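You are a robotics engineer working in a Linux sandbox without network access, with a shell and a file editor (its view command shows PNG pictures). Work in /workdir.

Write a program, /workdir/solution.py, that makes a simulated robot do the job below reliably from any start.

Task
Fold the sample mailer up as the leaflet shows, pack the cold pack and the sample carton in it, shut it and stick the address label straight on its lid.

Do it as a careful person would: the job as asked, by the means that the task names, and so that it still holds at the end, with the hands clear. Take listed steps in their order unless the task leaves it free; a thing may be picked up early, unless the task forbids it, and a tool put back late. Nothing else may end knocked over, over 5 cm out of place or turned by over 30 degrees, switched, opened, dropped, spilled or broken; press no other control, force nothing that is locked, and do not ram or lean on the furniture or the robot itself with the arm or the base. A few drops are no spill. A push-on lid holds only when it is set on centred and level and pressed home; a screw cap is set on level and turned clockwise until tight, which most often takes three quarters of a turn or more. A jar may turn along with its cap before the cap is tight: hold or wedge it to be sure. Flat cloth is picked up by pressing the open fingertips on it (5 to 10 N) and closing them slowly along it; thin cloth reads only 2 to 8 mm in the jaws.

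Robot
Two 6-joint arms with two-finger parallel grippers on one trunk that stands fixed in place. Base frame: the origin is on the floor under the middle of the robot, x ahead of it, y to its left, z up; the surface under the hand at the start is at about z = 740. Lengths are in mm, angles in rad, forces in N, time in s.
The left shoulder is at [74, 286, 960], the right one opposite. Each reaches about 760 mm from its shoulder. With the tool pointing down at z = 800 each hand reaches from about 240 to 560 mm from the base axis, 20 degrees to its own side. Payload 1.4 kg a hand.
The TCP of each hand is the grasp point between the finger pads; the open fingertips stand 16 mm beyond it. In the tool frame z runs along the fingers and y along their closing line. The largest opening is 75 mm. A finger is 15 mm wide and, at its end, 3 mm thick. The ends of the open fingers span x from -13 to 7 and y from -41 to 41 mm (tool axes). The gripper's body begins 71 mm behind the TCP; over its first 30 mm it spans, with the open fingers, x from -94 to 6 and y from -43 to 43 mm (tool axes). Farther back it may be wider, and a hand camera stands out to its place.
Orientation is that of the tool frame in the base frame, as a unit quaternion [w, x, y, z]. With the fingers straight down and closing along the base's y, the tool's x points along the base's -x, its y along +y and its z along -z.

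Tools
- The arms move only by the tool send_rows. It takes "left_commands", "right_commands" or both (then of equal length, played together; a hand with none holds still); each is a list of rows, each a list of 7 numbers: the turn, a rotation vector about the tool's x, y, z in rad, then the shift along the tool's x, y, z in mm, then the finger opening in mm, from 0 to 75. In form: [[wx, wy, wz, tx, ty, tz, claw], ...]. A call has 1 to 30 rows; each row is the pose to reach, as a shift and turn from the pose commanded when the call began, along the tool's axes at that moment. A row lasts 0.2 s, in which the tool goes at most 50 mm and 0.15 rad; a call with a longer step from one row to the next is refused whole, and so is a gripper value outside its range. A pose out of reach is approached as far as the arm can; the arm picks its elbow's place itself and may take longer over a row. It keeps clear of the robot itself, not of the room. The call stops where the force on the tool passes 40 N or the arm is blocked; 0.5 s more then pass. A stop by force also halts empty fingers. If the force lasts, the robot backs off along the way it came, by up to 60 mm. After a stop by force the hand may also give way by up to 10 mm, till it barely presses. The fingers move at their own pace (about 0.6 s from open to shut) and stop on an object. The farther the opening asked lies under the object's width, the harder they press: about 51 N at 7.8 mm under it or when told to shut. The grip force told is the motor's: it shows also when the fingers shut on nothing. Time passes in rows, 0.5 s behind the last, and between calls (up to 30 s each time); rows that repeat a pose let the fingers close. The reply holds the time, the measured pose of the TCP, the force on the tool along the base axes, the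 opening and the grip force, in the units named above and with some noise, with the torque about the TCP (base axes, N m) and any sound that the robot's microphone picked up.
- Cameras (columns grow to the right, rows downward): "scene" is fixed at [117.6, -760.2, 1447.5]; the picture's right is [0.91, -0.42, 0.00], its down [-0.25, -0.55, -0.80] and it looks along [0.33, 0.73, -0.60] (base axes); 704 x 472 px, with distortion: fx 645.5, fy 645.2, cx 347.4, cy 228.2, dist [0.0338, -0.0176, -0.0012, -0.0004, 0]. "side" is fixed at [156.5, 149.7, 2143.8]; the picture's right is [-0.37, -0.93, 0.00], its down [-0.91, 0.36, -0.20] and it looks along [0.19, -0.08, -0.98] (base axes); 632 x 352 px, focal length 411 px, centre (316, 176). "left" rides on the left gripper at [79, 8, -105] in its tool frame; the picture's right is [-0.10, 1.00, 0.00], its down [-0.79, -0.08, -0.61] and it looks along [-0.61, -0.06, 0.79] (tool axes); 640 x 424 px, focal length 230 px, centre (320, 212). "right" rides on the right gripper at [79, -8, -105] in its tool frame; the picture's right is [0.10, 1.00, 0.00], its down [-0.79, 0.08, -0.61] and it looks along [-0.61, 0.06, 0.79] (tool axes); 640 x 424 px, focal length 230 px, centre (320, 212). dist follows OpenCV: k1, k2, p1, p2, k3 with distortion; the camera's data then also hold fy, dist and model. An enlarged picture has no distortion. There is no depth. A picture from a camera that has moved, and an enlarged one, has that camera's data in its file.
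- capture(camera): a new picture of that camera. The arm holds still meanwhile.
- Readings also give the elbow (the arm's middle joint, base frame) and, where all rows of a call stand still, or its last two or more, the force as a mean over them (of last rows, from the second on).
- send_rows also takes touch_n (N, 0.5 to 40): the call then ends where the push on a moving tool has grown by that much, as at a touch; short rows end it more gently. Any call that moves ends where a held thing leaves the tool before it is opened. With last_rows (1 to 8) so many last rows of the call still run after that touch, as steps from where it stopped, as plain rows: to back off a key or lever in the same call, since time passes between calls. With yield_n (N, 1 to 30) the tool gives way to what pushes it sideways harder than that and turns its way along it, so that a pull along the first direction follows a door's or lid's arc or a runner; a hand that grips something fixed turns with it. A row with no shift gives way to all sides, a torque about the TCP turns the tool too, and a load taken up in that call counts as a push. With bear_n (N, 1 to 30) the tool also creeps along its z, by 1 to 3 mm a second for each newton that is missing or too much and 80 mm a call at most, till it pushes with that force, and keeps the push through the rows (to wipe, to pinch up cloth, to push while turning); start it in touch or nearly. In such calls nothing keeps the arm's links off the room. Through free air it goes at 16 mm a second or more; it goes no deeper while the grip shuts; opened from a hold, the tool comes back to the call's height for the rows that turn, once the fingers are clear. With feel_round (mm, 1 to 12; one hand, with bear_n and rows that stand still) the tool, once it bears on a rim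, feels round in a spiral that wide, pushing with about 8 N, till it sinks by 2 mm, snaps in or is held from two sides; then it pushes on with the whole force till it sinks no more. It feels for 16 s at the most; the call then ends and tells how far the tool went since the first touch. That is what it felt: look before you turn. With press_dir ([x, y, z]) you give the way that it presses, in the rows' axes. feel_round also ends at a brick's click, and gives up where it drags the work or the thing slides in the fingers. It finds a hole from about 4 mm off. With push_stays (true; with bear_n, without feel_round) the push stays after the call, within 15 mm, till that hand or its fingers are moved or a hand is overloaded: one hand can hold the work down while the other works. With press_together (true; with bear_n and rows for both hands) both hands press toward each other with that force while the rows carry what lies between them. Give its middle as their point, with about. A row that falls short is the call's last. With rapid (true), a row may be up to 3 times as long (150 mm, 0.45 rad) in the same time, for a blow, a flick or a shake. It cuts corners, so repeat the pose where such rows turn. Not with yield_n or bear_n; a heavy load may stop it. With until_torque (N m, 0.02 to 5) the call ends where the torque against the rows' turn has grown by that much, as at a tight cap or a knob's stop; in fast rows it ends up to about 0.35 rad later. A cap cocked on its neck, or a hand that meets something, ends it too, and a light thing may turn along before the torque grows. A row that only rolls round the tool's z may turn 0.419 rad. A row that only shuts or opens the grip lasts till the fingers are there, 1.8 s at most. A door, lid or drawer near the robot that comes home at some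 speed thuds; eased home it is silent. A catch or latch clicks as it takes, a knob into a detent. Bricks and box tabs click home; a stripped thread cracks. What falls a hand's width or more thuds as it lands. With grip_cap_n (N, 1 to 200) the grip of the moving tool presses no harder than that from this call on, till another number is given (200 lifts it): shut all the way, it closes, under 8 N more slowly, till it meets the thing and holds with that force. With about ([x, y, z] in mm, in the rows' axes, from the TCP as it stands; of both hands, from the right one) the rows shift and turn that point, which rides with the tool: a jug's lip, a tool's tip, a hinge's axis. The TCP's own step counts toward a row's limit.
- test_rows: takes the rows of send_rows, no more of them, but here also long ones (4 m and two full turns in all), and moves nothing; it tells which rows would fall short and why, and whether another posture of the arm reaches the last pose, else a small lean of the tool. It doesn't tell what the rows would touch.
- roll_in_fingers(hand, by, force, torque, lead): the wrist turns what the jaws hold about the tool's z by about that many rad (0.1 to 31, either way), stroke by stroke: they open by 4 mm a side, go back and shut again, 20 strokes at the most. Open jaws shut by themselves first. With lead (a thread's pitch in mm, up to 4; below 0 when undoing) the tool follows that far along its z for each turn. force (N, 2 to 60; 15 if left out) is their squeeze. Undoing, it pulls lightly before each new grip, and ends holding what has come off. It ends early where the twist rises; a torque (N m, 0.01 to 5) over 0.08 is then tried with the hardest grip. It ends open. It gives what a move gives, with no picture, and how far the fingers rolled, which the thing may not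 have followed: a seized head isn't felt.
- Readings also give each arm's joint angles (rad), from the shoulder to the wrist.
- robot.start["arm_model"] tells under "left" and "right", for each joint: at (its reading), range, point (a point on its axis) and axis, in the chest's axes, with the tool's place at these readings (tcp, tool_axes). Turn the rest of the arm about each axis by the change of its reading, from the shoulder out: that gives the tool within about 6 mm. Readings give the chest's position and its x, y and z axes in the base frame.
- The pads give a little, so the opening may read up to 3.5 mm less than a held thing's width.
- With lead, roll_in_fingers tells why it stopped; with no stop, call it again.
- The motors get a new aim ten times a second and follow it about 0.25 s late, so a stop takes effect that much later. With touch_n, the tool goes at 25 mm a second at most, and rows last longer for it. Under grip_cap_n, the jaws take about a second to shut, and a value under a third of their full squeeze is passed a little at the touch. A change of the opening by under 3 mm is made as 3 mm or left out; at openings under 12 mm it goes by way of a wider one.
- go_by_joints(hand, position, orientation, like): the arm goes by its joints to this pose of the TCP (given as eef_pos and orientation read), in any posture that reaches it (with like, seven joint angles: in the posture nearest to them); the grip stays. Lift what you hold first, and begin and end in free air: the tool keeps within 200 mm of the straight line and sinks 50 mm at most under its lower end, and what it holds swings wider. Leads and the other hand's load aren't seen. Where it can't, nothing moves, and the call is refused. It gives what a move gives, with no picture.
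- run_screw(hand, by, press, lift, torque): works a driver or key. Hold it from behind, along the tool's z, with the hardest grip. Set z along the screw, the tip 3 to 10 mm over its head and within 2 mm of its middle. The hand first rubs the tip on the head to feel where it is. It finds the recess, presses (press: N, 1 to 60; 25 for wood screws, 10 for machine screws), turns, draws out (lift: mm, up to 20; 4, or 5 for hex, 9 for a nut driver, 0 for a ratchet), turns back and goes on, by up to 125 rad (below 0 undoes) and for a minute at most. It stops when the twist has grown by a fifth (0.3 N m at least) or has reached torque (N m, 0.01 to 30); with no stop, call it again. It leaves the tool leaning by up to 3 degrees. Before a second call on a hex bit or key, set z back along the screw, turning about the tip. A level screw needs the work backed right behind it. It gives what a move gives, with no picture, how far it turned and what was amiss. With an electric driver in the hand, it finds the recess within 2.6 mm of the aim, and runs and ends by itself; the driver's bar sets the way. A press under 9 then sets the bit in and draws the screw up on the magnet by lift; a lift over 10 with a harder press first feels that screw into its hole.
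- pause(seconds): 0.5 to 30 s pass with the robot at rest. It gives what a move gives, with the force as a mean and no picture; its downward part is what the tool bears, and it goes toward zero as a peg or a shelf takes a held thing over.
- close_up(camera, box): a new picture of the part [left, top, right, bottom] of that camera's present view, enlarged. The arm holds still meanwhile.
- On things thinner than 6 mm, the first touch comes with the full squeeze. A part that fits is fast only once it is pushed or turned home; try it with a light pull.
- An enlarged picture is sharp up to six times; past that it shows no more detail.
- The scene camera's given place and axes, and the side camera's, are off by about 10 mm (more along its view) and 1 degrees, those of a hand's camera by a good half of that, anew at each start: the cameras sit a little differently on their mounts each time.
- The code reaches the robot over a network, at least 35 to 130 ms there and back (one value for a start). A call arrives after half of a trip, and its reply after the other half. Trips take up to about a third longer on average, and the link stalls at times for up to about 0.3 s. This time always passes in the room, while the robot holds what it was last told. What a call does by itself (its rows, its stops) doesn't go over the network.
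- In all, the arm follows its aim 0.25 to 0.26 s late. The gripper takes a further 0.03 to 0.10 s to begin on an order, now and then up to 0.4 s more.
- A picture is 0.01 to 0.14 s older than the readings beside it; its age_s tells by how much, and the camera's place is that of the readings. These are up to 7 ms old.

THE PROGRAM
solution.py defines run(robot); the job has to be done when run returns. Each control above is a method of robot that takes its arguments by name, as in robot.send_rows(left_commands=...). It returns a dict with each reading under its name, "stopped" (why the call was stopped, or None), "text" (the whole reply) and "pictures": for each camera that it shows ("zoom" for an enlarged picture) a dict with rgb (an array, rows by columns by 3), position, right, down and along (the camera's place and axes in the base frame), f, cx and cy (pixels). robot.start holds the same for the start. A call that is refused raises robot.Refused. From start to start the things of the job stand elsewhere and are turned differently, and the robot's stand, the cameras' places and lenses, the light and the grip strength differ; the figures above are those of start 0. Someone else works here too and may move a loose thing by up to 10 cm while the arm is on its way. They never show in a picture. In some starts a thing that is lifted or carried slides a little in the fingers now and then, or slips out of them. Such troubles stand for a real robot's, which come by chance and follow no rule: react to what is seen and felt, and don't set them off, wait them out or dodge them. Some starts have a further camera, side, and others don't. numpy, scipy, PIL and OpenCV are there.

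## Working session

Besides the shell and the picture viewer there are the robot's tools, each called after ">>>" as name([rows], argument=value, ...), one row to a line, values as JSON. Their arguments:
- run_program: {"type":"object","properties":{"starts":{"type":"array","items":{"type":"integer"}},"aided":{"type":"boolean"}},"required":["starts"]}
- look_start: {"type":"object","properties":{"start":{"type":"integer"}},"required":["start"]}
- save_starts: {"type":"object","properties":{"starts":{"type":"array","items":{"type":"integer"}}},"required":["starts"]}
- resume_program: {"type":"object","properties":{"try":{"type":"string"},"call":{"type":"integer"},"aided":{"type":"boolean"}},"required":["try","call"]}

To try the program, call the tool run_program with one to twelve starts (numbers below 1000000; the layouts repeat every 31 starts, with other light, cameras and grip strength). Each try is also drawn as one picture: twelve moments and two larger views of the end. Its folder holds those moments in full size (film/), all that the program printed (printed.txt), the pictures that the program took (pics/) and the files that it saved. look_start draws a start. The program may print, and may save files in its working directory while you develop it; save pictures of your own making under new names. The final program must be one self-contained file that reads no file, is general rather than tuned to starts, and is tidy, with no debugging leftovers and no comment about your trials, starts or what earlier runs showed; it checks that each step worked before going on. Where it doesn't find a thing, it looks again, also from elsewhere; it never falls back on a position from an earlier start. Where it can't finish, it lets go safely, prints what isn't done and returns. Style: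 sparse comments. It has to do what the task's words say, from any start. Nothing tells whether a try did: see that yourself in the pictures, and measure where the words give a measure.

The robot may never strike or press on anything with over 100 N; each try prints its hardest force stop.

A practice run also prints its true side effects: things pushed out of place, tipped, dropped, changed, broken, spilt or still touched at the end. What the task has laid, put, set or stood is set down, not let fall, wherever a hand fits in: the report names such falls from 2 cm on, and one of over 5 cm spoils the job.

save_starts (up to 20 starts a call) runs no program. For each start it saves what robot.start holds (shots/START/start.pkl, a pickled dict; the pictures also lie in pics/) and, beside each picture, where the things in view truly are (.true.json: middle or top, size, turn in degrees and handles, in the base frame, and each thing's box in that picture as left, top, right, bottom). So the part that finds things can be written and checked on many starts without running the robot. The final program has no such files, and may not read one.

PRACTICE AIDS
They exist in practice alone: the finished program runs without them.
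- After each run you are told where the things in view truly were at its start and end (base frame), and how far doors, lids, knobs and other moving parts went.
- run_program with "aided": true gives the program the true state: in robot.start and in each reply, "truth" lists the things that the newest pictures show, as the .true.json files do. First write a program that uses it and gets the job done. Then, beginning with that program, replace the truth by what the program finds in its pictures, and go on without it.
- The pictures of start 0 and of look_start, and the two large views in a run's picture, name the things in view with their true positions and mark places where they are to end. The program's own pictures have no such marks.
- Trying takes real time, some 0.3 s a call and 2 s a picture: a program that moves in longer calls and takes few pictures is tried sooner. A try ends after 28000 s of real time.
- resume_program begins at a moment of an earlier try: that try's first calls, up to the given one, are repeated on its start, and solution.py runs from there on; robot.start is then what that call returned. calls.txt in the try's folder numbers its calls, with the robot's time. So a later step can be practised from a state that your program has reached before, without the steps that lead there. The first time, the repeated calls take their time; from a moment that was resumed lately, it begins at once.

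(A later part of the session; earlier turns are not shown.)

View /workdir/tmp/m.png

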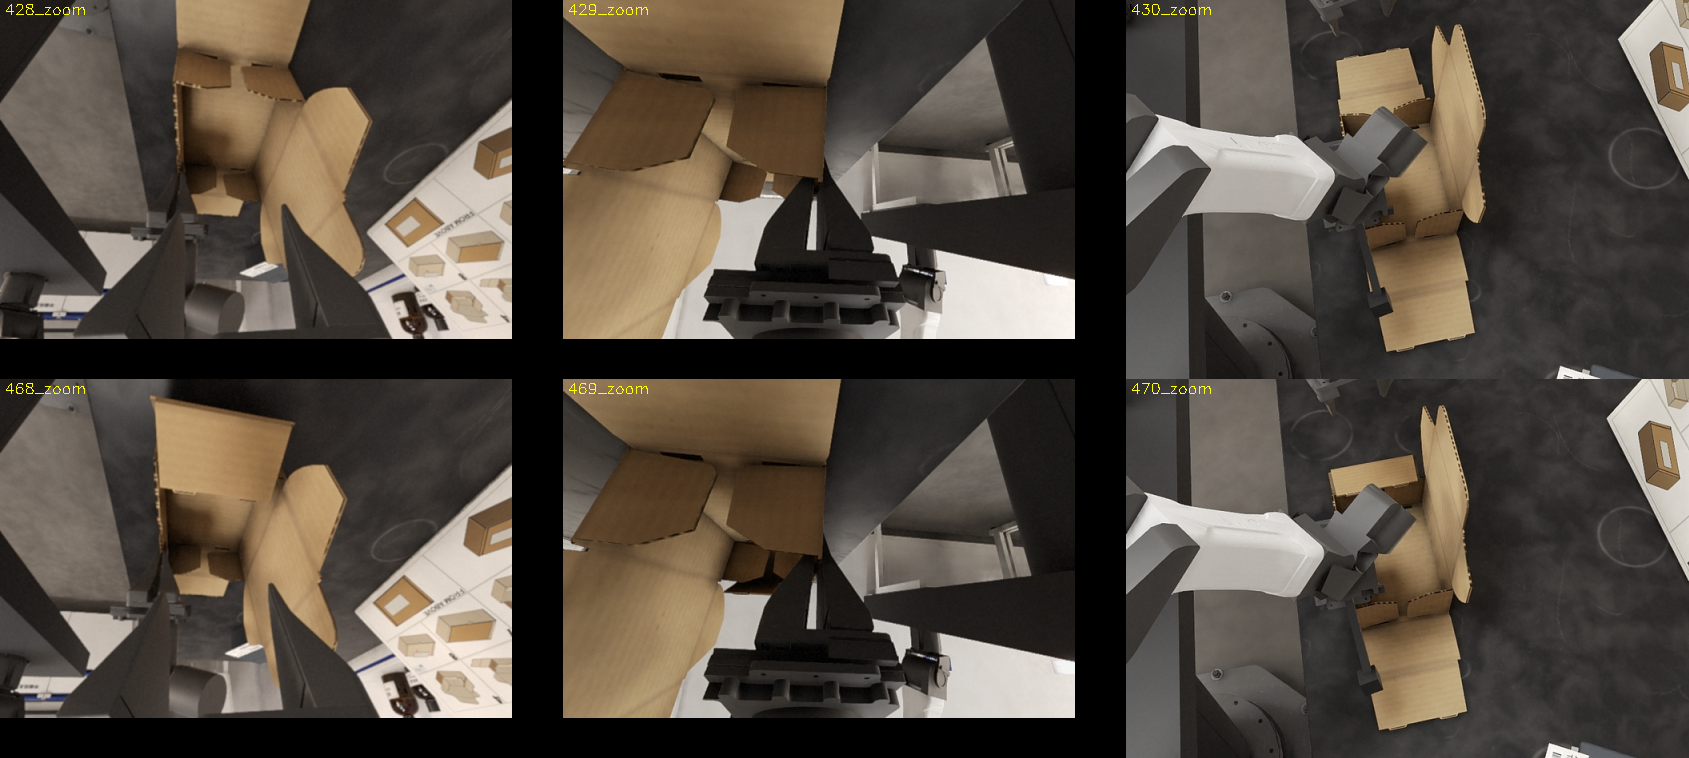

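```bash
cd /workdir && cat dev/ed.py; cat tmp/x_peel.py; ls runs/096_start7 runs/096_start1; ls runs/097_start9/pics | grep -E "^75[0-9]|^76"; cat runs/097_start9/pics/759_zoom.json; cat src/f_room.py | sed -n 1,140p
```

```text
def sub(p,*pairs):
    p=p if p[0]=='/' else '/workdir/src/'+p;s=open(p).read()
    for a,b in pairs:
        if isinstance(a,tuple): i=s.index(a[0]);j=s.index(a[1],i) if a[1] else len(s);s=s[:i]+b+s[j:]
        else:
            assert a in s,(p,a);s=s.replace(a,b)
    open(p,'w').write(s)
def experiment(b):
    survey_room(b);M=b.M;A=b.angles
    find(b,LABEL);w=takings(b)
    b.angles=dict.fromkeys(CREASES,90.);_,way,edge,tilt=plan_label(b,flat(380,90,-80),w);b.angles=A;hand=way[0]
    T=b.things[LABEL];f0=Rig.follow
    def f(rig,h,legs,*a,**k):
        if h!=hand or len(legs)>1 and k.get('free'): return f0(rig,h,legs,*a,**k)
        for leg in [[l] for l in legs]:
            r=f0(rig,h,leg,*a,**k);t=None
            for cam in ('scene',hand):
                v=rig.zoom(cam,tf(T,[(-90,-90,-40),(90,90,60),(90,-90,-40),(-90,90,60)]));t=ROBOT.last.get(LABEL) or t
                if v: cv2.imwrite(f'l{ROBOT.n:03d}.jpg',v.rgb[:,:,::-1],[1,92])
            arm=rig.arms[h];tip=inv(T)@rig.tip(h)
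            o='P%d tip %s lag %s gap %.1f'%(ROBOT.n,tip[:3,3],(inv(T)@arm.goal-tip)[:3,3],arm.gap)
            if t: X=inv(T)@b.off@flat(*t['centre'][:2],t['yaw'],t['centre'][2]);o+=' label %s yaw %.1f tilt %s'%(X[:3,3],wrap(yaw_of(X),180),t.get('tilt'))
            print(o);_print(o)
        return r
    Rig.follow=f;_print(way,edge,tilt)
    peel_label(b,*way)
runs/096_start1:
calls.txt
film
film.png
l055.jpg
l056.jpg
l061.jpg
l062.jpg
l064.jpg
l065.jpg
l067.jpg
l068.jpg
l070.jpg
l071.jpg
log.txt
pics
printed.txt
solution.py

runs/096_start7:
calls.txt
film
film.png
l056.jpg
l057.jpg
l064.jpg
l065.jpg
l067.jpg
l068.jpg
l070.jpg
l071.jpg
l073.jpg
l074.jpg
log.txt
pics
printed.txt
solution.py
stop061.jpg
stop063.jpg
751_zoom.json
751_zoom.png
753_zoom.json
753_zoom.png
755_zoom.json
755_zoom.png
756_zoom.json
756_zoom.png
757_zoom.json
757_zoom.png
759_zoom.json
759_zoom.png
766_zoom.json
766_zoom.png
{"position": [427.0, -137.8, 1037.9], "right": [-0.9873, -0.1486, -0.0555], "down": [-0.1181, 0.4554, 0.8825], "along": [-0.1059, 0.8779, -0.4671], "f": 762.2, "cx": 248.8, "cy": 443.9, "age_s": 0.092}

# ---------------------------------------------------------------- the room

class Block:
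    """An upright box on the table: its pose, its half sizes, its height."""

    def __init__(self, place, half, height):
        self.place, self.half, self.height = place, vec(*half), height

    def beside(self, P):
        """Level distances of points from it, negative inside."""
        d = abs((P[..., :2] - self.place[:2, 3]) @ self.place[:2, :2]) - self.half
        return np.linalg.norm(np.maximum(d, 0), axis=-1) + np.minimum(d.max(-1), 0)

    def solid(self):
        return solid(self.place, (*-self.half, -100), (*self.half, self.height))


class Room:
    """What the hands and the blank have to keep clear of."""

    def __init__(self):
        self.blocks = {"feeder": Block(flat(500, -340, 0), (270, 280), 80), "leaflet": Block(flat(800, 0, 0), (160, 500), 260)}
        self.edge, self.overhang, self.under = flat(250, 0, 0), [], None

    def inland(self, P):
        return (P - self.edge[:2, 3]) @ self.edge[:2, 0]

    def solids(self, but=None):
        return TRUNK + self.overhang + [block.solid() for name, block in self.blocks.items() if name != but]


# ---------------------------------------------------------------- pushing the flat blank

CENTRE, SPREAD = vec(0, 58), 150.0
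# Seats for a fingertip in the outline: the place, the open side, how far off it a push may point.
SEATS = [((0, -117), -90, 55), ((0, 298), 90, 10)] + [
    ((s * x, y), 90 + s * (side - 90), cone) for s in (-1, 1) for (x, y), side, cone in (
        ((147, -66), -45, 55), ((147, 66), 45, 55), ((103, 126), 20, 80), ((80, 238), 35, 45), ((200, -60), -90, 10),
        ((200, 60), 90, 10), ((226, 0), 0, 10), ((79, 262), 0, 10), ((138, 192), 0, 10), ((70, -127), -90, 10))]
RIM = edge_points([OUTLINE], 22, 4)[0]


def carried(states, points):
    """Points of the blank for states (x, y, yaw in rad)."""
    c, s = np.cos(states[..., 2:]), np.sin(states[..., 2:])
    return np.stack([states[..., :1] + c * points[..., 0] - s * points[..., 1],
                     states[..., 1:2] + s * points[..., 0] + c * points[..., 1]], -1)


def strokes():
    """Every push: its seat, the seat's open side, and the blank's path in its own frame."""
    seats, sides, paths = [], [], []
    for point, side, cone in SEATS:
        for off in np.linspace(-cone, cone, 3 + 2 * int(cone / 20)):
            f, r = rz(side + 180 + off)[:2, 0], np.subtract(point, CENTRE)
            w = (r[0] * f[1] - r[1] * f[0]) / SPREAD ** 2 + 1e-7
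            pole = CENTRE + vec(-f[1], f[0]) / w
            speed = abs(w) * np.linalg.norm(point - pole)
            for length in (10, 20, 35, 60, 100, 160, 240)[:7 if cone > 10 else 5]:
                a = np.linspace(0, 1, 7) * length * w / speed
                turned = carried(np.c_[0 * a, 0 * a, a], pole[None])[:, 0]
                seats.append(point), sides.append(rz(side)[:2, 0]), paths.append(np.c_[pole - turned, a])
    return np.array(seats, float), np.array(sides), np.array(paths)


def plan_strokes(room, M, goal, depth=5, width=30):
    """First strokes of the best ways found to push the blank from M to goal, the best one first."""
    seats, sides, paths = strokes()
    target = vec(*tf(goal, (*CENTRE, 0))[:2], np.radians(yaw_of(goal)))

    def crowding(states):
        rim = carried(states, RIM)
        total = np.maximum(0, 55 - room.inland(carried(states, CENTRE[None])[..., 0, :])) / 10
        for block in room.blocks.values():
            total = total + np.maximum(0, 14 - block.beside(rim).min(-1)) / (10 if block.height > 40 else 25)
        return total

    def remainder(states):
        away = np.linalg.norm(carried(states, CENTRE[None])[..., 0, :] - target[:2], axis=-1)
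        off = np.hypot(away, 150 * wrap(states[..., 2] - target[2], 2 * np.pi))
        return off / 60 + 1.5 * np.clip((off - 6) / 10, 0, 1)

    states, spent, first = vec(*M[:2, 3], np.radians(yaw_of(M)))[None], np.zeros(1), None
    least = np.full(len(paths), np.inf)
    for _ in range(depth):
        ways = np.concatenate([carried(states[:, None], paths[None, ..., :2]), (states[:, None, None, 2] + paths[..., 2])[..., None]], -1)
        tips = np.concatenate([carried(ways[:, :, 0], (seats + 24 * sides)[None, :, None]),
                               carried(ways[:, :, ::2], seats[None, :, None, None])[..., 0, :]], 2)
        reach = np.min([np.maximum(abs(np.linalg.norm(tips - shoulder(h)[:2], axis=-1) - 380).max(-1), 110) for h in HANDS], 0)
        fit = (reach < 190) & (room.inland(tips).min(-1) > 14) & (tips[..., 0].min(-1) > 228)
        for block in room.blocks.values():
            fit &= block.beside(tips).min(-1) > (50 if block.height > 40 else 24)
        node, stroke = np.nonzero(fit)
        ends = ways[node, stroke, -1]
        cost = spent[node] + 0.6 + (reach[node, stroke] - 110) / 200
        kept = np.argsort(cost + remainder(ends))[:25 * width]
        node, stroke, ends, cost = node[kept], stroke[kept], ends[kept], cost[kept]
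        cost += np.maximum(0, crowding(ways[node, stroke, 2::2]).max(-1) - 0.9 * crowding(states)[node])
        origin = stroke if first is None else first[node]
        np.minimum.at(least, origin, cost + remainder(ends))
        order = np.argsort(cost + remainder(ends))
        cells = np.round(ends[order] / (25, 25, 0.15))
        kept = order[np.sort(np.unique(cells, axis=0, return_index=True)[1])[:width]]
        states, spent, first = ends[kept], cost[kept], origin[kept]
    return [(seats[k], sides[k], paths[k]) for k in np.argsort(least)[:12] if np.isfinite(least[k])]


def reaching(hand, point, roll):
    """A tip pose at a point near the table, leaning outward as far as its distance asks."""
    d = point[:2] - shoulder(hand)[:2]
    return tool(point, np.degrees(np.arctan2(d[1], d[0])), np.clip((np.linalg.norm(d) - 370) / 5, 0, 42), roll)


def stroke_poses(room, M, seat, side, path):
    """The hand that suits a stroke best and its poses: above, down, seated, along. None if neither can."""
    points = [(*(seat + 24 * side), 70), (*(seat + 24 * side), -1)] + [(*p, -1) for p in carried(path, seat[None])[:, 0]]
    options = []
    for hand in HANDS:
        for roll in range(-90, 91, 30):
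            poses = [reaching(hand, p, roll) @ shift(3 * abs(roll) / 90, 0, 0) for p in tf(M, points)]
            if inverse(hand, poses[1]) is not None:
                options.append((ease(hand, poses, room.solids(), hull(0)) - abs(roll) / 900 - np.linalg.norm(poses[4][:3, 3] - shoulder(hand)) / 2000, hand, poses))
    return max((o for o in options if o[0] > -0.15), key=lambda o: o[0], default=(0, None, None))[1:]


def overlook(solids, hand, point, height=130):
    """A pose from which the hand's camera sees the point well, or None where there is no room for one."""
    d = point[:2] - shoulder(hand)[:2]
    options = [(-9, None)]
    for pitch in range(0, 46, 9):
        for turn in (0, -25, 25, -50, 50):
            T = tool((0, 0, 0), np.degrees(np.arctan2(d[1], d[0])) + turn, pitch)
            C = T @ camera_mount(hand)
            gaze = C[:3, 2] - 0.25 * C[:3, 1]
            T[:3, 3] = point + vec(0, 0, height) - (C[:3, 3] - gaze * (height + C[2, 3]) / gaze[2]) * (1, 1, 0)
            if margin(hand, T) > 0.05 and distances(body(hand, inverse(hand, T), hull(60)), solids) > 25:
                options.append((ease(hand, [T], solids, hull(60)) - pitch / 150 - abs(turn) / 200, T))
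    return best(options)[1]
```

```bash
cd /workdir && cat src/h_setup.py; cat dev/rooms.py
```

```text
# ---------------------------------------------------------------- making ready

LABEL, GOODS = "address label", ("cold pack", "sample carton")


def calibrate(b, count):
    """Measures arms and cameras on the blank where it lies; tells whether it has lain still meanwhile."""
    b.survey.moved(b.M)
    b.survey.add_fixed()
    for hand in HANDS:
        b.survey.tour(hand, count, b.solids(hand))
        b.travel(hand, park(hand))
    b.survey.add_fixed()
    if not b.survey.solve():
        return False
    b.M = b.survey.blank()
    return True


def views_of_table(b):
    views = [b.rig.look(name) for name in b.rig.mounts]
    for hand in HANDS:
        b.travel(hand, aimed((300, 130 * SIDE[hand], 910), -75 * SIDE[hand], 10), 60)
        views.append(b.rig.look(hand))
        b.travel(hand, park(hand))
    return views


@insisting("the flat mailer could not be found")
def find_mailer(b):
    b.M = search_blank(b.rig.lenses.values() if b.M is None else views_of_table(b))[1]
    return calibrate(b, 6)


def note(b, name, T):
    _, length, width, height = THINGS[name]
    place = flat(*T[:2, 3], wrap(yaw_of(T) + 90, 180) - 90)
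    b.things[name] = raised(place, height)
    if name == LABEL:
        b.room.blocks["feeder"] = Block(place @ shift(0, 61, 0), (60, 59), height)
        b.room.overhang = [solid(b.things[name], (-47, -24, -3), (47, 22, 3))]
        b.room.under = solid(b.things[name], (-47, -24, -height), (47, 22, 0))
    else:
        b.room.blocks[name] = Block(place, (length / 2, width / 2), 2 * height)


def likely_places(b, hand, name, views):
    """Where to look for a thing: where it was last seen, round that, where other pictures show it, then all over."""
    if name in b.things:
        last = b.things[name][:2, 3]
        yield from (last + out * unit(last - shoulder(hand)[:2]) for out in (0, -80, 80))
        b.travel(hand, park(hand))
        views = [b.rig.look(camera) for camera in b.rig.mounts]
    yield from (T[:2, 3] for T in (sighting(view, name) for view in views) if T is not None)
    yield from (vec(x, y * SIDE[hand]) for y in (330, 500, 160, 0) for x in (300, 450, 600))


def find(b, name, views=()):
    """Finds a loose thing and measures its pose from close by."""
    hand = "right" if name == LABEL else "left"
    for place in likely_places(b, hand, name, views):
        for _ in range(3):
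            above = overlook(b.solids(hand), hand, vec(*place, TABLE + THINGS[name][3]), 110)
            if above is None:
                break
            b.travel(hand, above, 60)
            T = sighting(b.rig.look(hand), name)
            if T is None:
                break
            if np.linalg.norm(T[:2, 3] - place) < 45:
                return note(b, name, T)
            place = T[:2, 3]
    raise Trouble(f"the {name} could not be found")


def survey_room(b):
    for hand in HANDS:
        b.rig.jump(hand, park(hand))
    find_mailer(b)
    views = views_of_table(b)
    clear, edge = find_leaflet(views)
    if clear > 0.15:
        b.room.blocks["leaflet"] = Block(edge @ shift(150, 0, 0), (150, 240), 260)
    clear, edge = find_table_edge(views)
    if clear > 0.1:
        b.room.edge = edge
    find(b, LABEL, views)
    b.travel("right", park("right"))
    for name in GOODS:
        find(b, name, views)


def rate_site(room, poses, mailer, M):
    """About 1 where the joints, the arms and the mailer all have ample room with the mailer at M, under 0 where not."""
    joints = (min(margin(hand, M @ T) for hand, T, _ in poses) - 0.05) / 0.25
    if joints < 0:
        return joints - 2
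    arms = np.vstack([body(hand, inverse(hand, M @ T), hull(claw)) for hand, T, claw in poses])
    fixed = room.overhang + [block.solid() for name, block in room.blocks.items() if name not in GOODS]
    rates = np.minimum(1, [joints, distances(arms, fixed) / 28, distances(arms, TRUNK) / 25,
                           distances(mailer, fixed + [room.under]) / 18 + 0.2, room.inland(tf(M, (0, -85, 0))[:2]) / 20])
    return rates.min() + rates.mean() / 3 - abs(yaw_of(M) + 90) / 200


def slid(mailer, before, after):
    return np.vstack([tf(between(before, after, s), mailer) for s in (0.33, 0.67, 1)])


def note_swept(b):
    """Notes what hands and mailer will sweep over near the table."""
    swept = []
    for (poses, mailer), before, site in zip(b.stages, b.sites[:1] + b.sites, b.sites):
        swept += [slid(mailer, before, site)] + [tf(site @ T, hull(claw)) for _, T, claw in poses]
    b.swept = np.vstack([points[points[:, 2] < TABLE + 32] for points in swept])


def best_site(rate):
    """The place that is rated highest, and its rating: a coarse search, then a climb from the best few."""
    grid = [flat(x, y, yaw) for x in range(350, 441, 30) for y in range(-60, 221, 40) for yaw in (-100, -90, -80)]
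    tops = sorted(((rate(M), M) for M in grid), key=lambda option: -option[0])[:3]
    for size in (1, 1, 0.5, 0.5):
        steps = size * np.vstack([np.eye(3), -np.eye(3)]) * (15, 20, 6)
        tops = [best([(score, M)] + [(rate(P), P) for P in (flat(*(*M[:2, 3], yaw_of(M)) + step) for step in steps)]) for score, M in tops]
    return best(tops)


def choose_sites(b):
    """Finds the best place for each stage of the job."""
    b.stages = Rehearsal([raise_walls, fold_ears, roll_sides, reach_inside, fold_flaps, shut_lid]).stages

    def rate(k, before, M):
        return rate_site(b.room, b.stages[k][0], slid(b.stages[k][1], before, M), M) - apart(before, M)[0] / 1500

    b.sites = 2 * [best_site(lambda M: min(rate(0, M, M), rate(1, M, M)) + 0.2 * np.clip(rate(2, M, M), 0, 1))[1]]
    for k in range(2, len(b.stages)):
        here = b.sites[-1]
        b.sites.append(best([(rate(k, here, here) + 0.1, here), best_site(lambda M: rate(k, here, M))])[1])
    note_swept(b)


GRIP = tool((3, 0, -6), 0, 29)


def grasp(b, T, solids):
    """How easy the better grasp of a thing at T is, and the thing's pose turned to suit it."""
    turned = [T @ pose(rz(flip)) for flip in (0, 180)]
    return best((ease("left", [P @ GRIP, raised(P @ GRIP, 60)], solids, hull(75, 24)), P) for P in turned)


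def free_spot(b, name):
    """The best move of a thing, in a straight line over the table, to where it is out of the way and easy to grasp."""
    T, block = b.things[name], b.room.blocks[name]
    rim = np.pad(edge_points([rectangle(-1, 1, -1, 1) * block.half], 10)[0], ((0, 0), (0, 1)))
    others = [beside for key, beside in b.room.blocks.items() if key != name]
    blank, options = mailer_points(b.M, b.angles), []
    for x in range(280, 640, 20):
        for y in np.arange(max(520, *(b.things[good][1, 3] for good in GOODS)), 180, -20):
            move = shift(x - T[0, 3], y - T[1, 3], 0)
            way = [Block(between(block.place, move @ block.place, s), block.half, 0) for s in np.linspace(0.2, 1, 9)]
            rims = np.array([tf(step.place, rim) for step in way])
            passing = min(*(beside.beside(rims).min() for beside in others), *(step.beside(blank).min() for step in way))
            room = min(beside.beside(rims[-1]).min() for beside in others)
            if b.room.inland(rims[-1, :, :2]).min() > 15:
                options.append((200 * min(0.6, grasp(b, move @ T, b.room.solids(name))[0]) + 6 * min(passing, 15) + 2 * min(room, 40)
                                + 5 * min(way[-1].beside(b.swept).min(), 30) - np.linalg.norm(move[:3, 3]) / 8, move))
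    return best(options)[1]


def slide(b, name, move):
    """Slides a thing over the table with the fingertips on its top."""
    top = b.things[name][:3, 3] + THINGS[name][3] * UP
    poses = [reaching("left", top + s * move[:3, 3], 0) for s in np.linspace(0, 1, 5)]
    push = (0.35 * unit(move[:3, 3]) - UP) * (12 if name == "cold pack" else 6)
    b.travel("left", raised(poses[0], 45), 0)
    b.rig.follow("left", [to(raised(poses[0], 10), 15, hold=2)], free=True)
    b.rig.follow("left", [to(poses[0], 4), to(force=push * UP, hold=1), *[to(P, 8, push) for P in poses[1:]],
                          to(force=-2 * UP), to(), to(raised(poses[-1], 40), 15)])
    note(b, name, move @ b.things[name])
    find(b, name)


def well_placed(b, name):
    return b.room.blocks[name].beside(b.swept).min() > 14 and grasp(b, b.things[name], b.room.solids(name))[0] > 0.25


def clear_goods(b):
    """Slides the goods out of the way of the folding, and to where the hand can take them."""
    for name in 3 * sorted(GOODS, key=lambda good: -b.things[good][1, 3]):
        if not well_placed(b, name):
            move = free_spot(b, name)
            if np.linalg.norm(move[:3, 3]) > 12:
                slide(b, name, move)


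@insisting("the flat mailer was lost from sight")
def locate_blank(b, hand):
    above = overlook(b.solids(hand), hand, tf(b.M, (0, 30, 0)))
    b.travel(hand, park(hand) if above is None else above, 60)
    view = b.rig.look(hand)
    found = find_blank(view, b.M)
    b.M = levelled(view.pose @ found[0]) if found else search_blank(views_of_table(b))[1]
    return found is not None


def drag(b, hand, poses):
    """Draws the fingertip along the table, pulling as hard as that takes."""
    for A, B in zip(poses, poses[1:]):
        way = unit((B - A)[:3, 3])
        for _ in range(4):
            b.rig.follow(hand, [to(B, 9, b.pull * way - 2.5 * UP)])
            b.pull = np.clip(b.pull + 0.8 * b.rig.shortfall(hand) @ way, 0.5, 8)
            if (B - b.rig.tip(hand))[:3, 3] @ way < (2 if B is poses[-1] else 8):
                break


def push_blank(b):
    """Makes the first stroke of the best way to the site."""
    for seat, side, path in plan_strokes(b.room, b.M, b.sites[1]):
        hand, poses = stroke_poses(b.room, b.M, seat, side, path)
        if hand:
            break
    else:
        raise Trouble("the flat mailer cannot be pushed into place")
    b.travel(other(hand), park(other(hand)))
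    b.travel(hand, poses[0], 0)
    b.rig.follow(hand, [to(raised(poses[1], 14), 20), to(poses[1], 5)], free=True)
    b.M = b.M @ flat(*path[-1, :2], np.degrees(path[-1, 2]), 0)
    b.rig.follow(hand, [to(force=-3.5 * UP)])
    drag(b, hand, poses[1:])
    clear = shift(*8 * b.M[:3, :2] @ side) @ poses[-1]
    b.rig.follow(hand, [to(clear, 8), to(raised(clear, 60), 20)])
    locate_blank(b, hand)


def on_site(b, within):
    distance, turn = apart(b.M, b.sites[1])
    return distance < within and 160 * turn < within


def push_to_site(b):
    locate_blank(b, "left")
    for within in range(10, 40, 2):
        if not on_site(b, within):
            push_blank(b)
    b.sites[0] = b.M


@insisting("the flat mailer does not come into place", 4)
def place_blank(b):
    clear_goods(b)
    push_to_site(b)
    if not on_site(b, 45):
        return False
    note_swept(b)
    for name in GOODS:
        find(b, name)
    clear_goods(b)
    b.travel("left", park("left"))
    return calibrate(b, 2) and on_site(b, 50)
import sys,time;sys.path.insert(0,'/workdir/dev')
from t_items import *
import pickle,os
def rooms():
    if not os.path.exists('/workdir/tmp/rooms.pkl'):
        R={}
        for s in range(31):
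            st=pickle.load(open(f'/workdir/shots/{s}/start.pkl','rb'));t=truth(s);b=Bench(type('R',(),{'start':st}))
            V=list(b.rig.lenses.values())
            R[s]=dict(leaflet=find_leaflet(V)[1],edge=find_table_edge(V)[1],**{n:flat(*t[n]['centre'][:2],t[n]['yaw']) for n in list(THINGS)+['sample mailer']})
        pickle.dump(R,open('/workdir/tmp/rooms.pkl','wb'))
    return pickle.load(open('/workdir/tmp/rooms.pkl','rb'))
def bench(s):
    r=rooms()[s];st=pickle.load(open(f'/workdir/shots/{s}/start.pkl','rb'));b=Bench(type('R',(),{'start':st}))
    b.room.blocks['leaflet']=Block(r['leaflet']@shift(150,0,0),(150,240),260);b.room.edge=r['edge']
    for n in THINGS: note(b,n,r[n])
    b.M=r['sample mailer'];return b
if __name__=='__main__':
    import PIL.Image,PIL.ImageDraw as D
    im=PIL.Image.new('RGB',(8*230,4*270),'white');d=D.Draw(im)
    for s in range(31):
        b=bench(s);ox,oy=s%8*230,s//8*270
        f=lambda P:[(ox+115-p[1]/5.6,oy+230-p[0]/4.2) for p in P]
        f=lambda P:[(ox+115-p[1]/5,oy+230-p[0]/5) for p in P]
        for n,k in b.room.blocks.items():
            d.polygon(f(tf(k.place,np.pad(rectangle(-1,1,-1,1)*k.half,((0,0),(0,1))))),outline='blue')
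        d.polygon(f(tf(b.things[LABEL],corners_of(LABEL)[1::2])),outline='red')
        d.polygon(f(tf(flat(400,40,-90),np.pad(OUTLINE,((0,0),(0,1))))),outline='orange')
        d.line(f(tf(b.room.edge,[(0,-500,0),(0,500,0)])),fill='gray');d.text((ox+5,oy+5),str(s),fill='black')
        print(s,'label',b.things[LABEL][:2,3].round(),round(yaw_of(b.things[LABEL])),'leaflet',rooms()[s]['leaflet'][:2,3].round(),round(yaw_of(rooms()[s]['leaflet'])),'edge',b.room.edge[:2,3].round(),round(yaw_of(b.room.edge)))
    im.save('/workdir/tmp/m.png')
```

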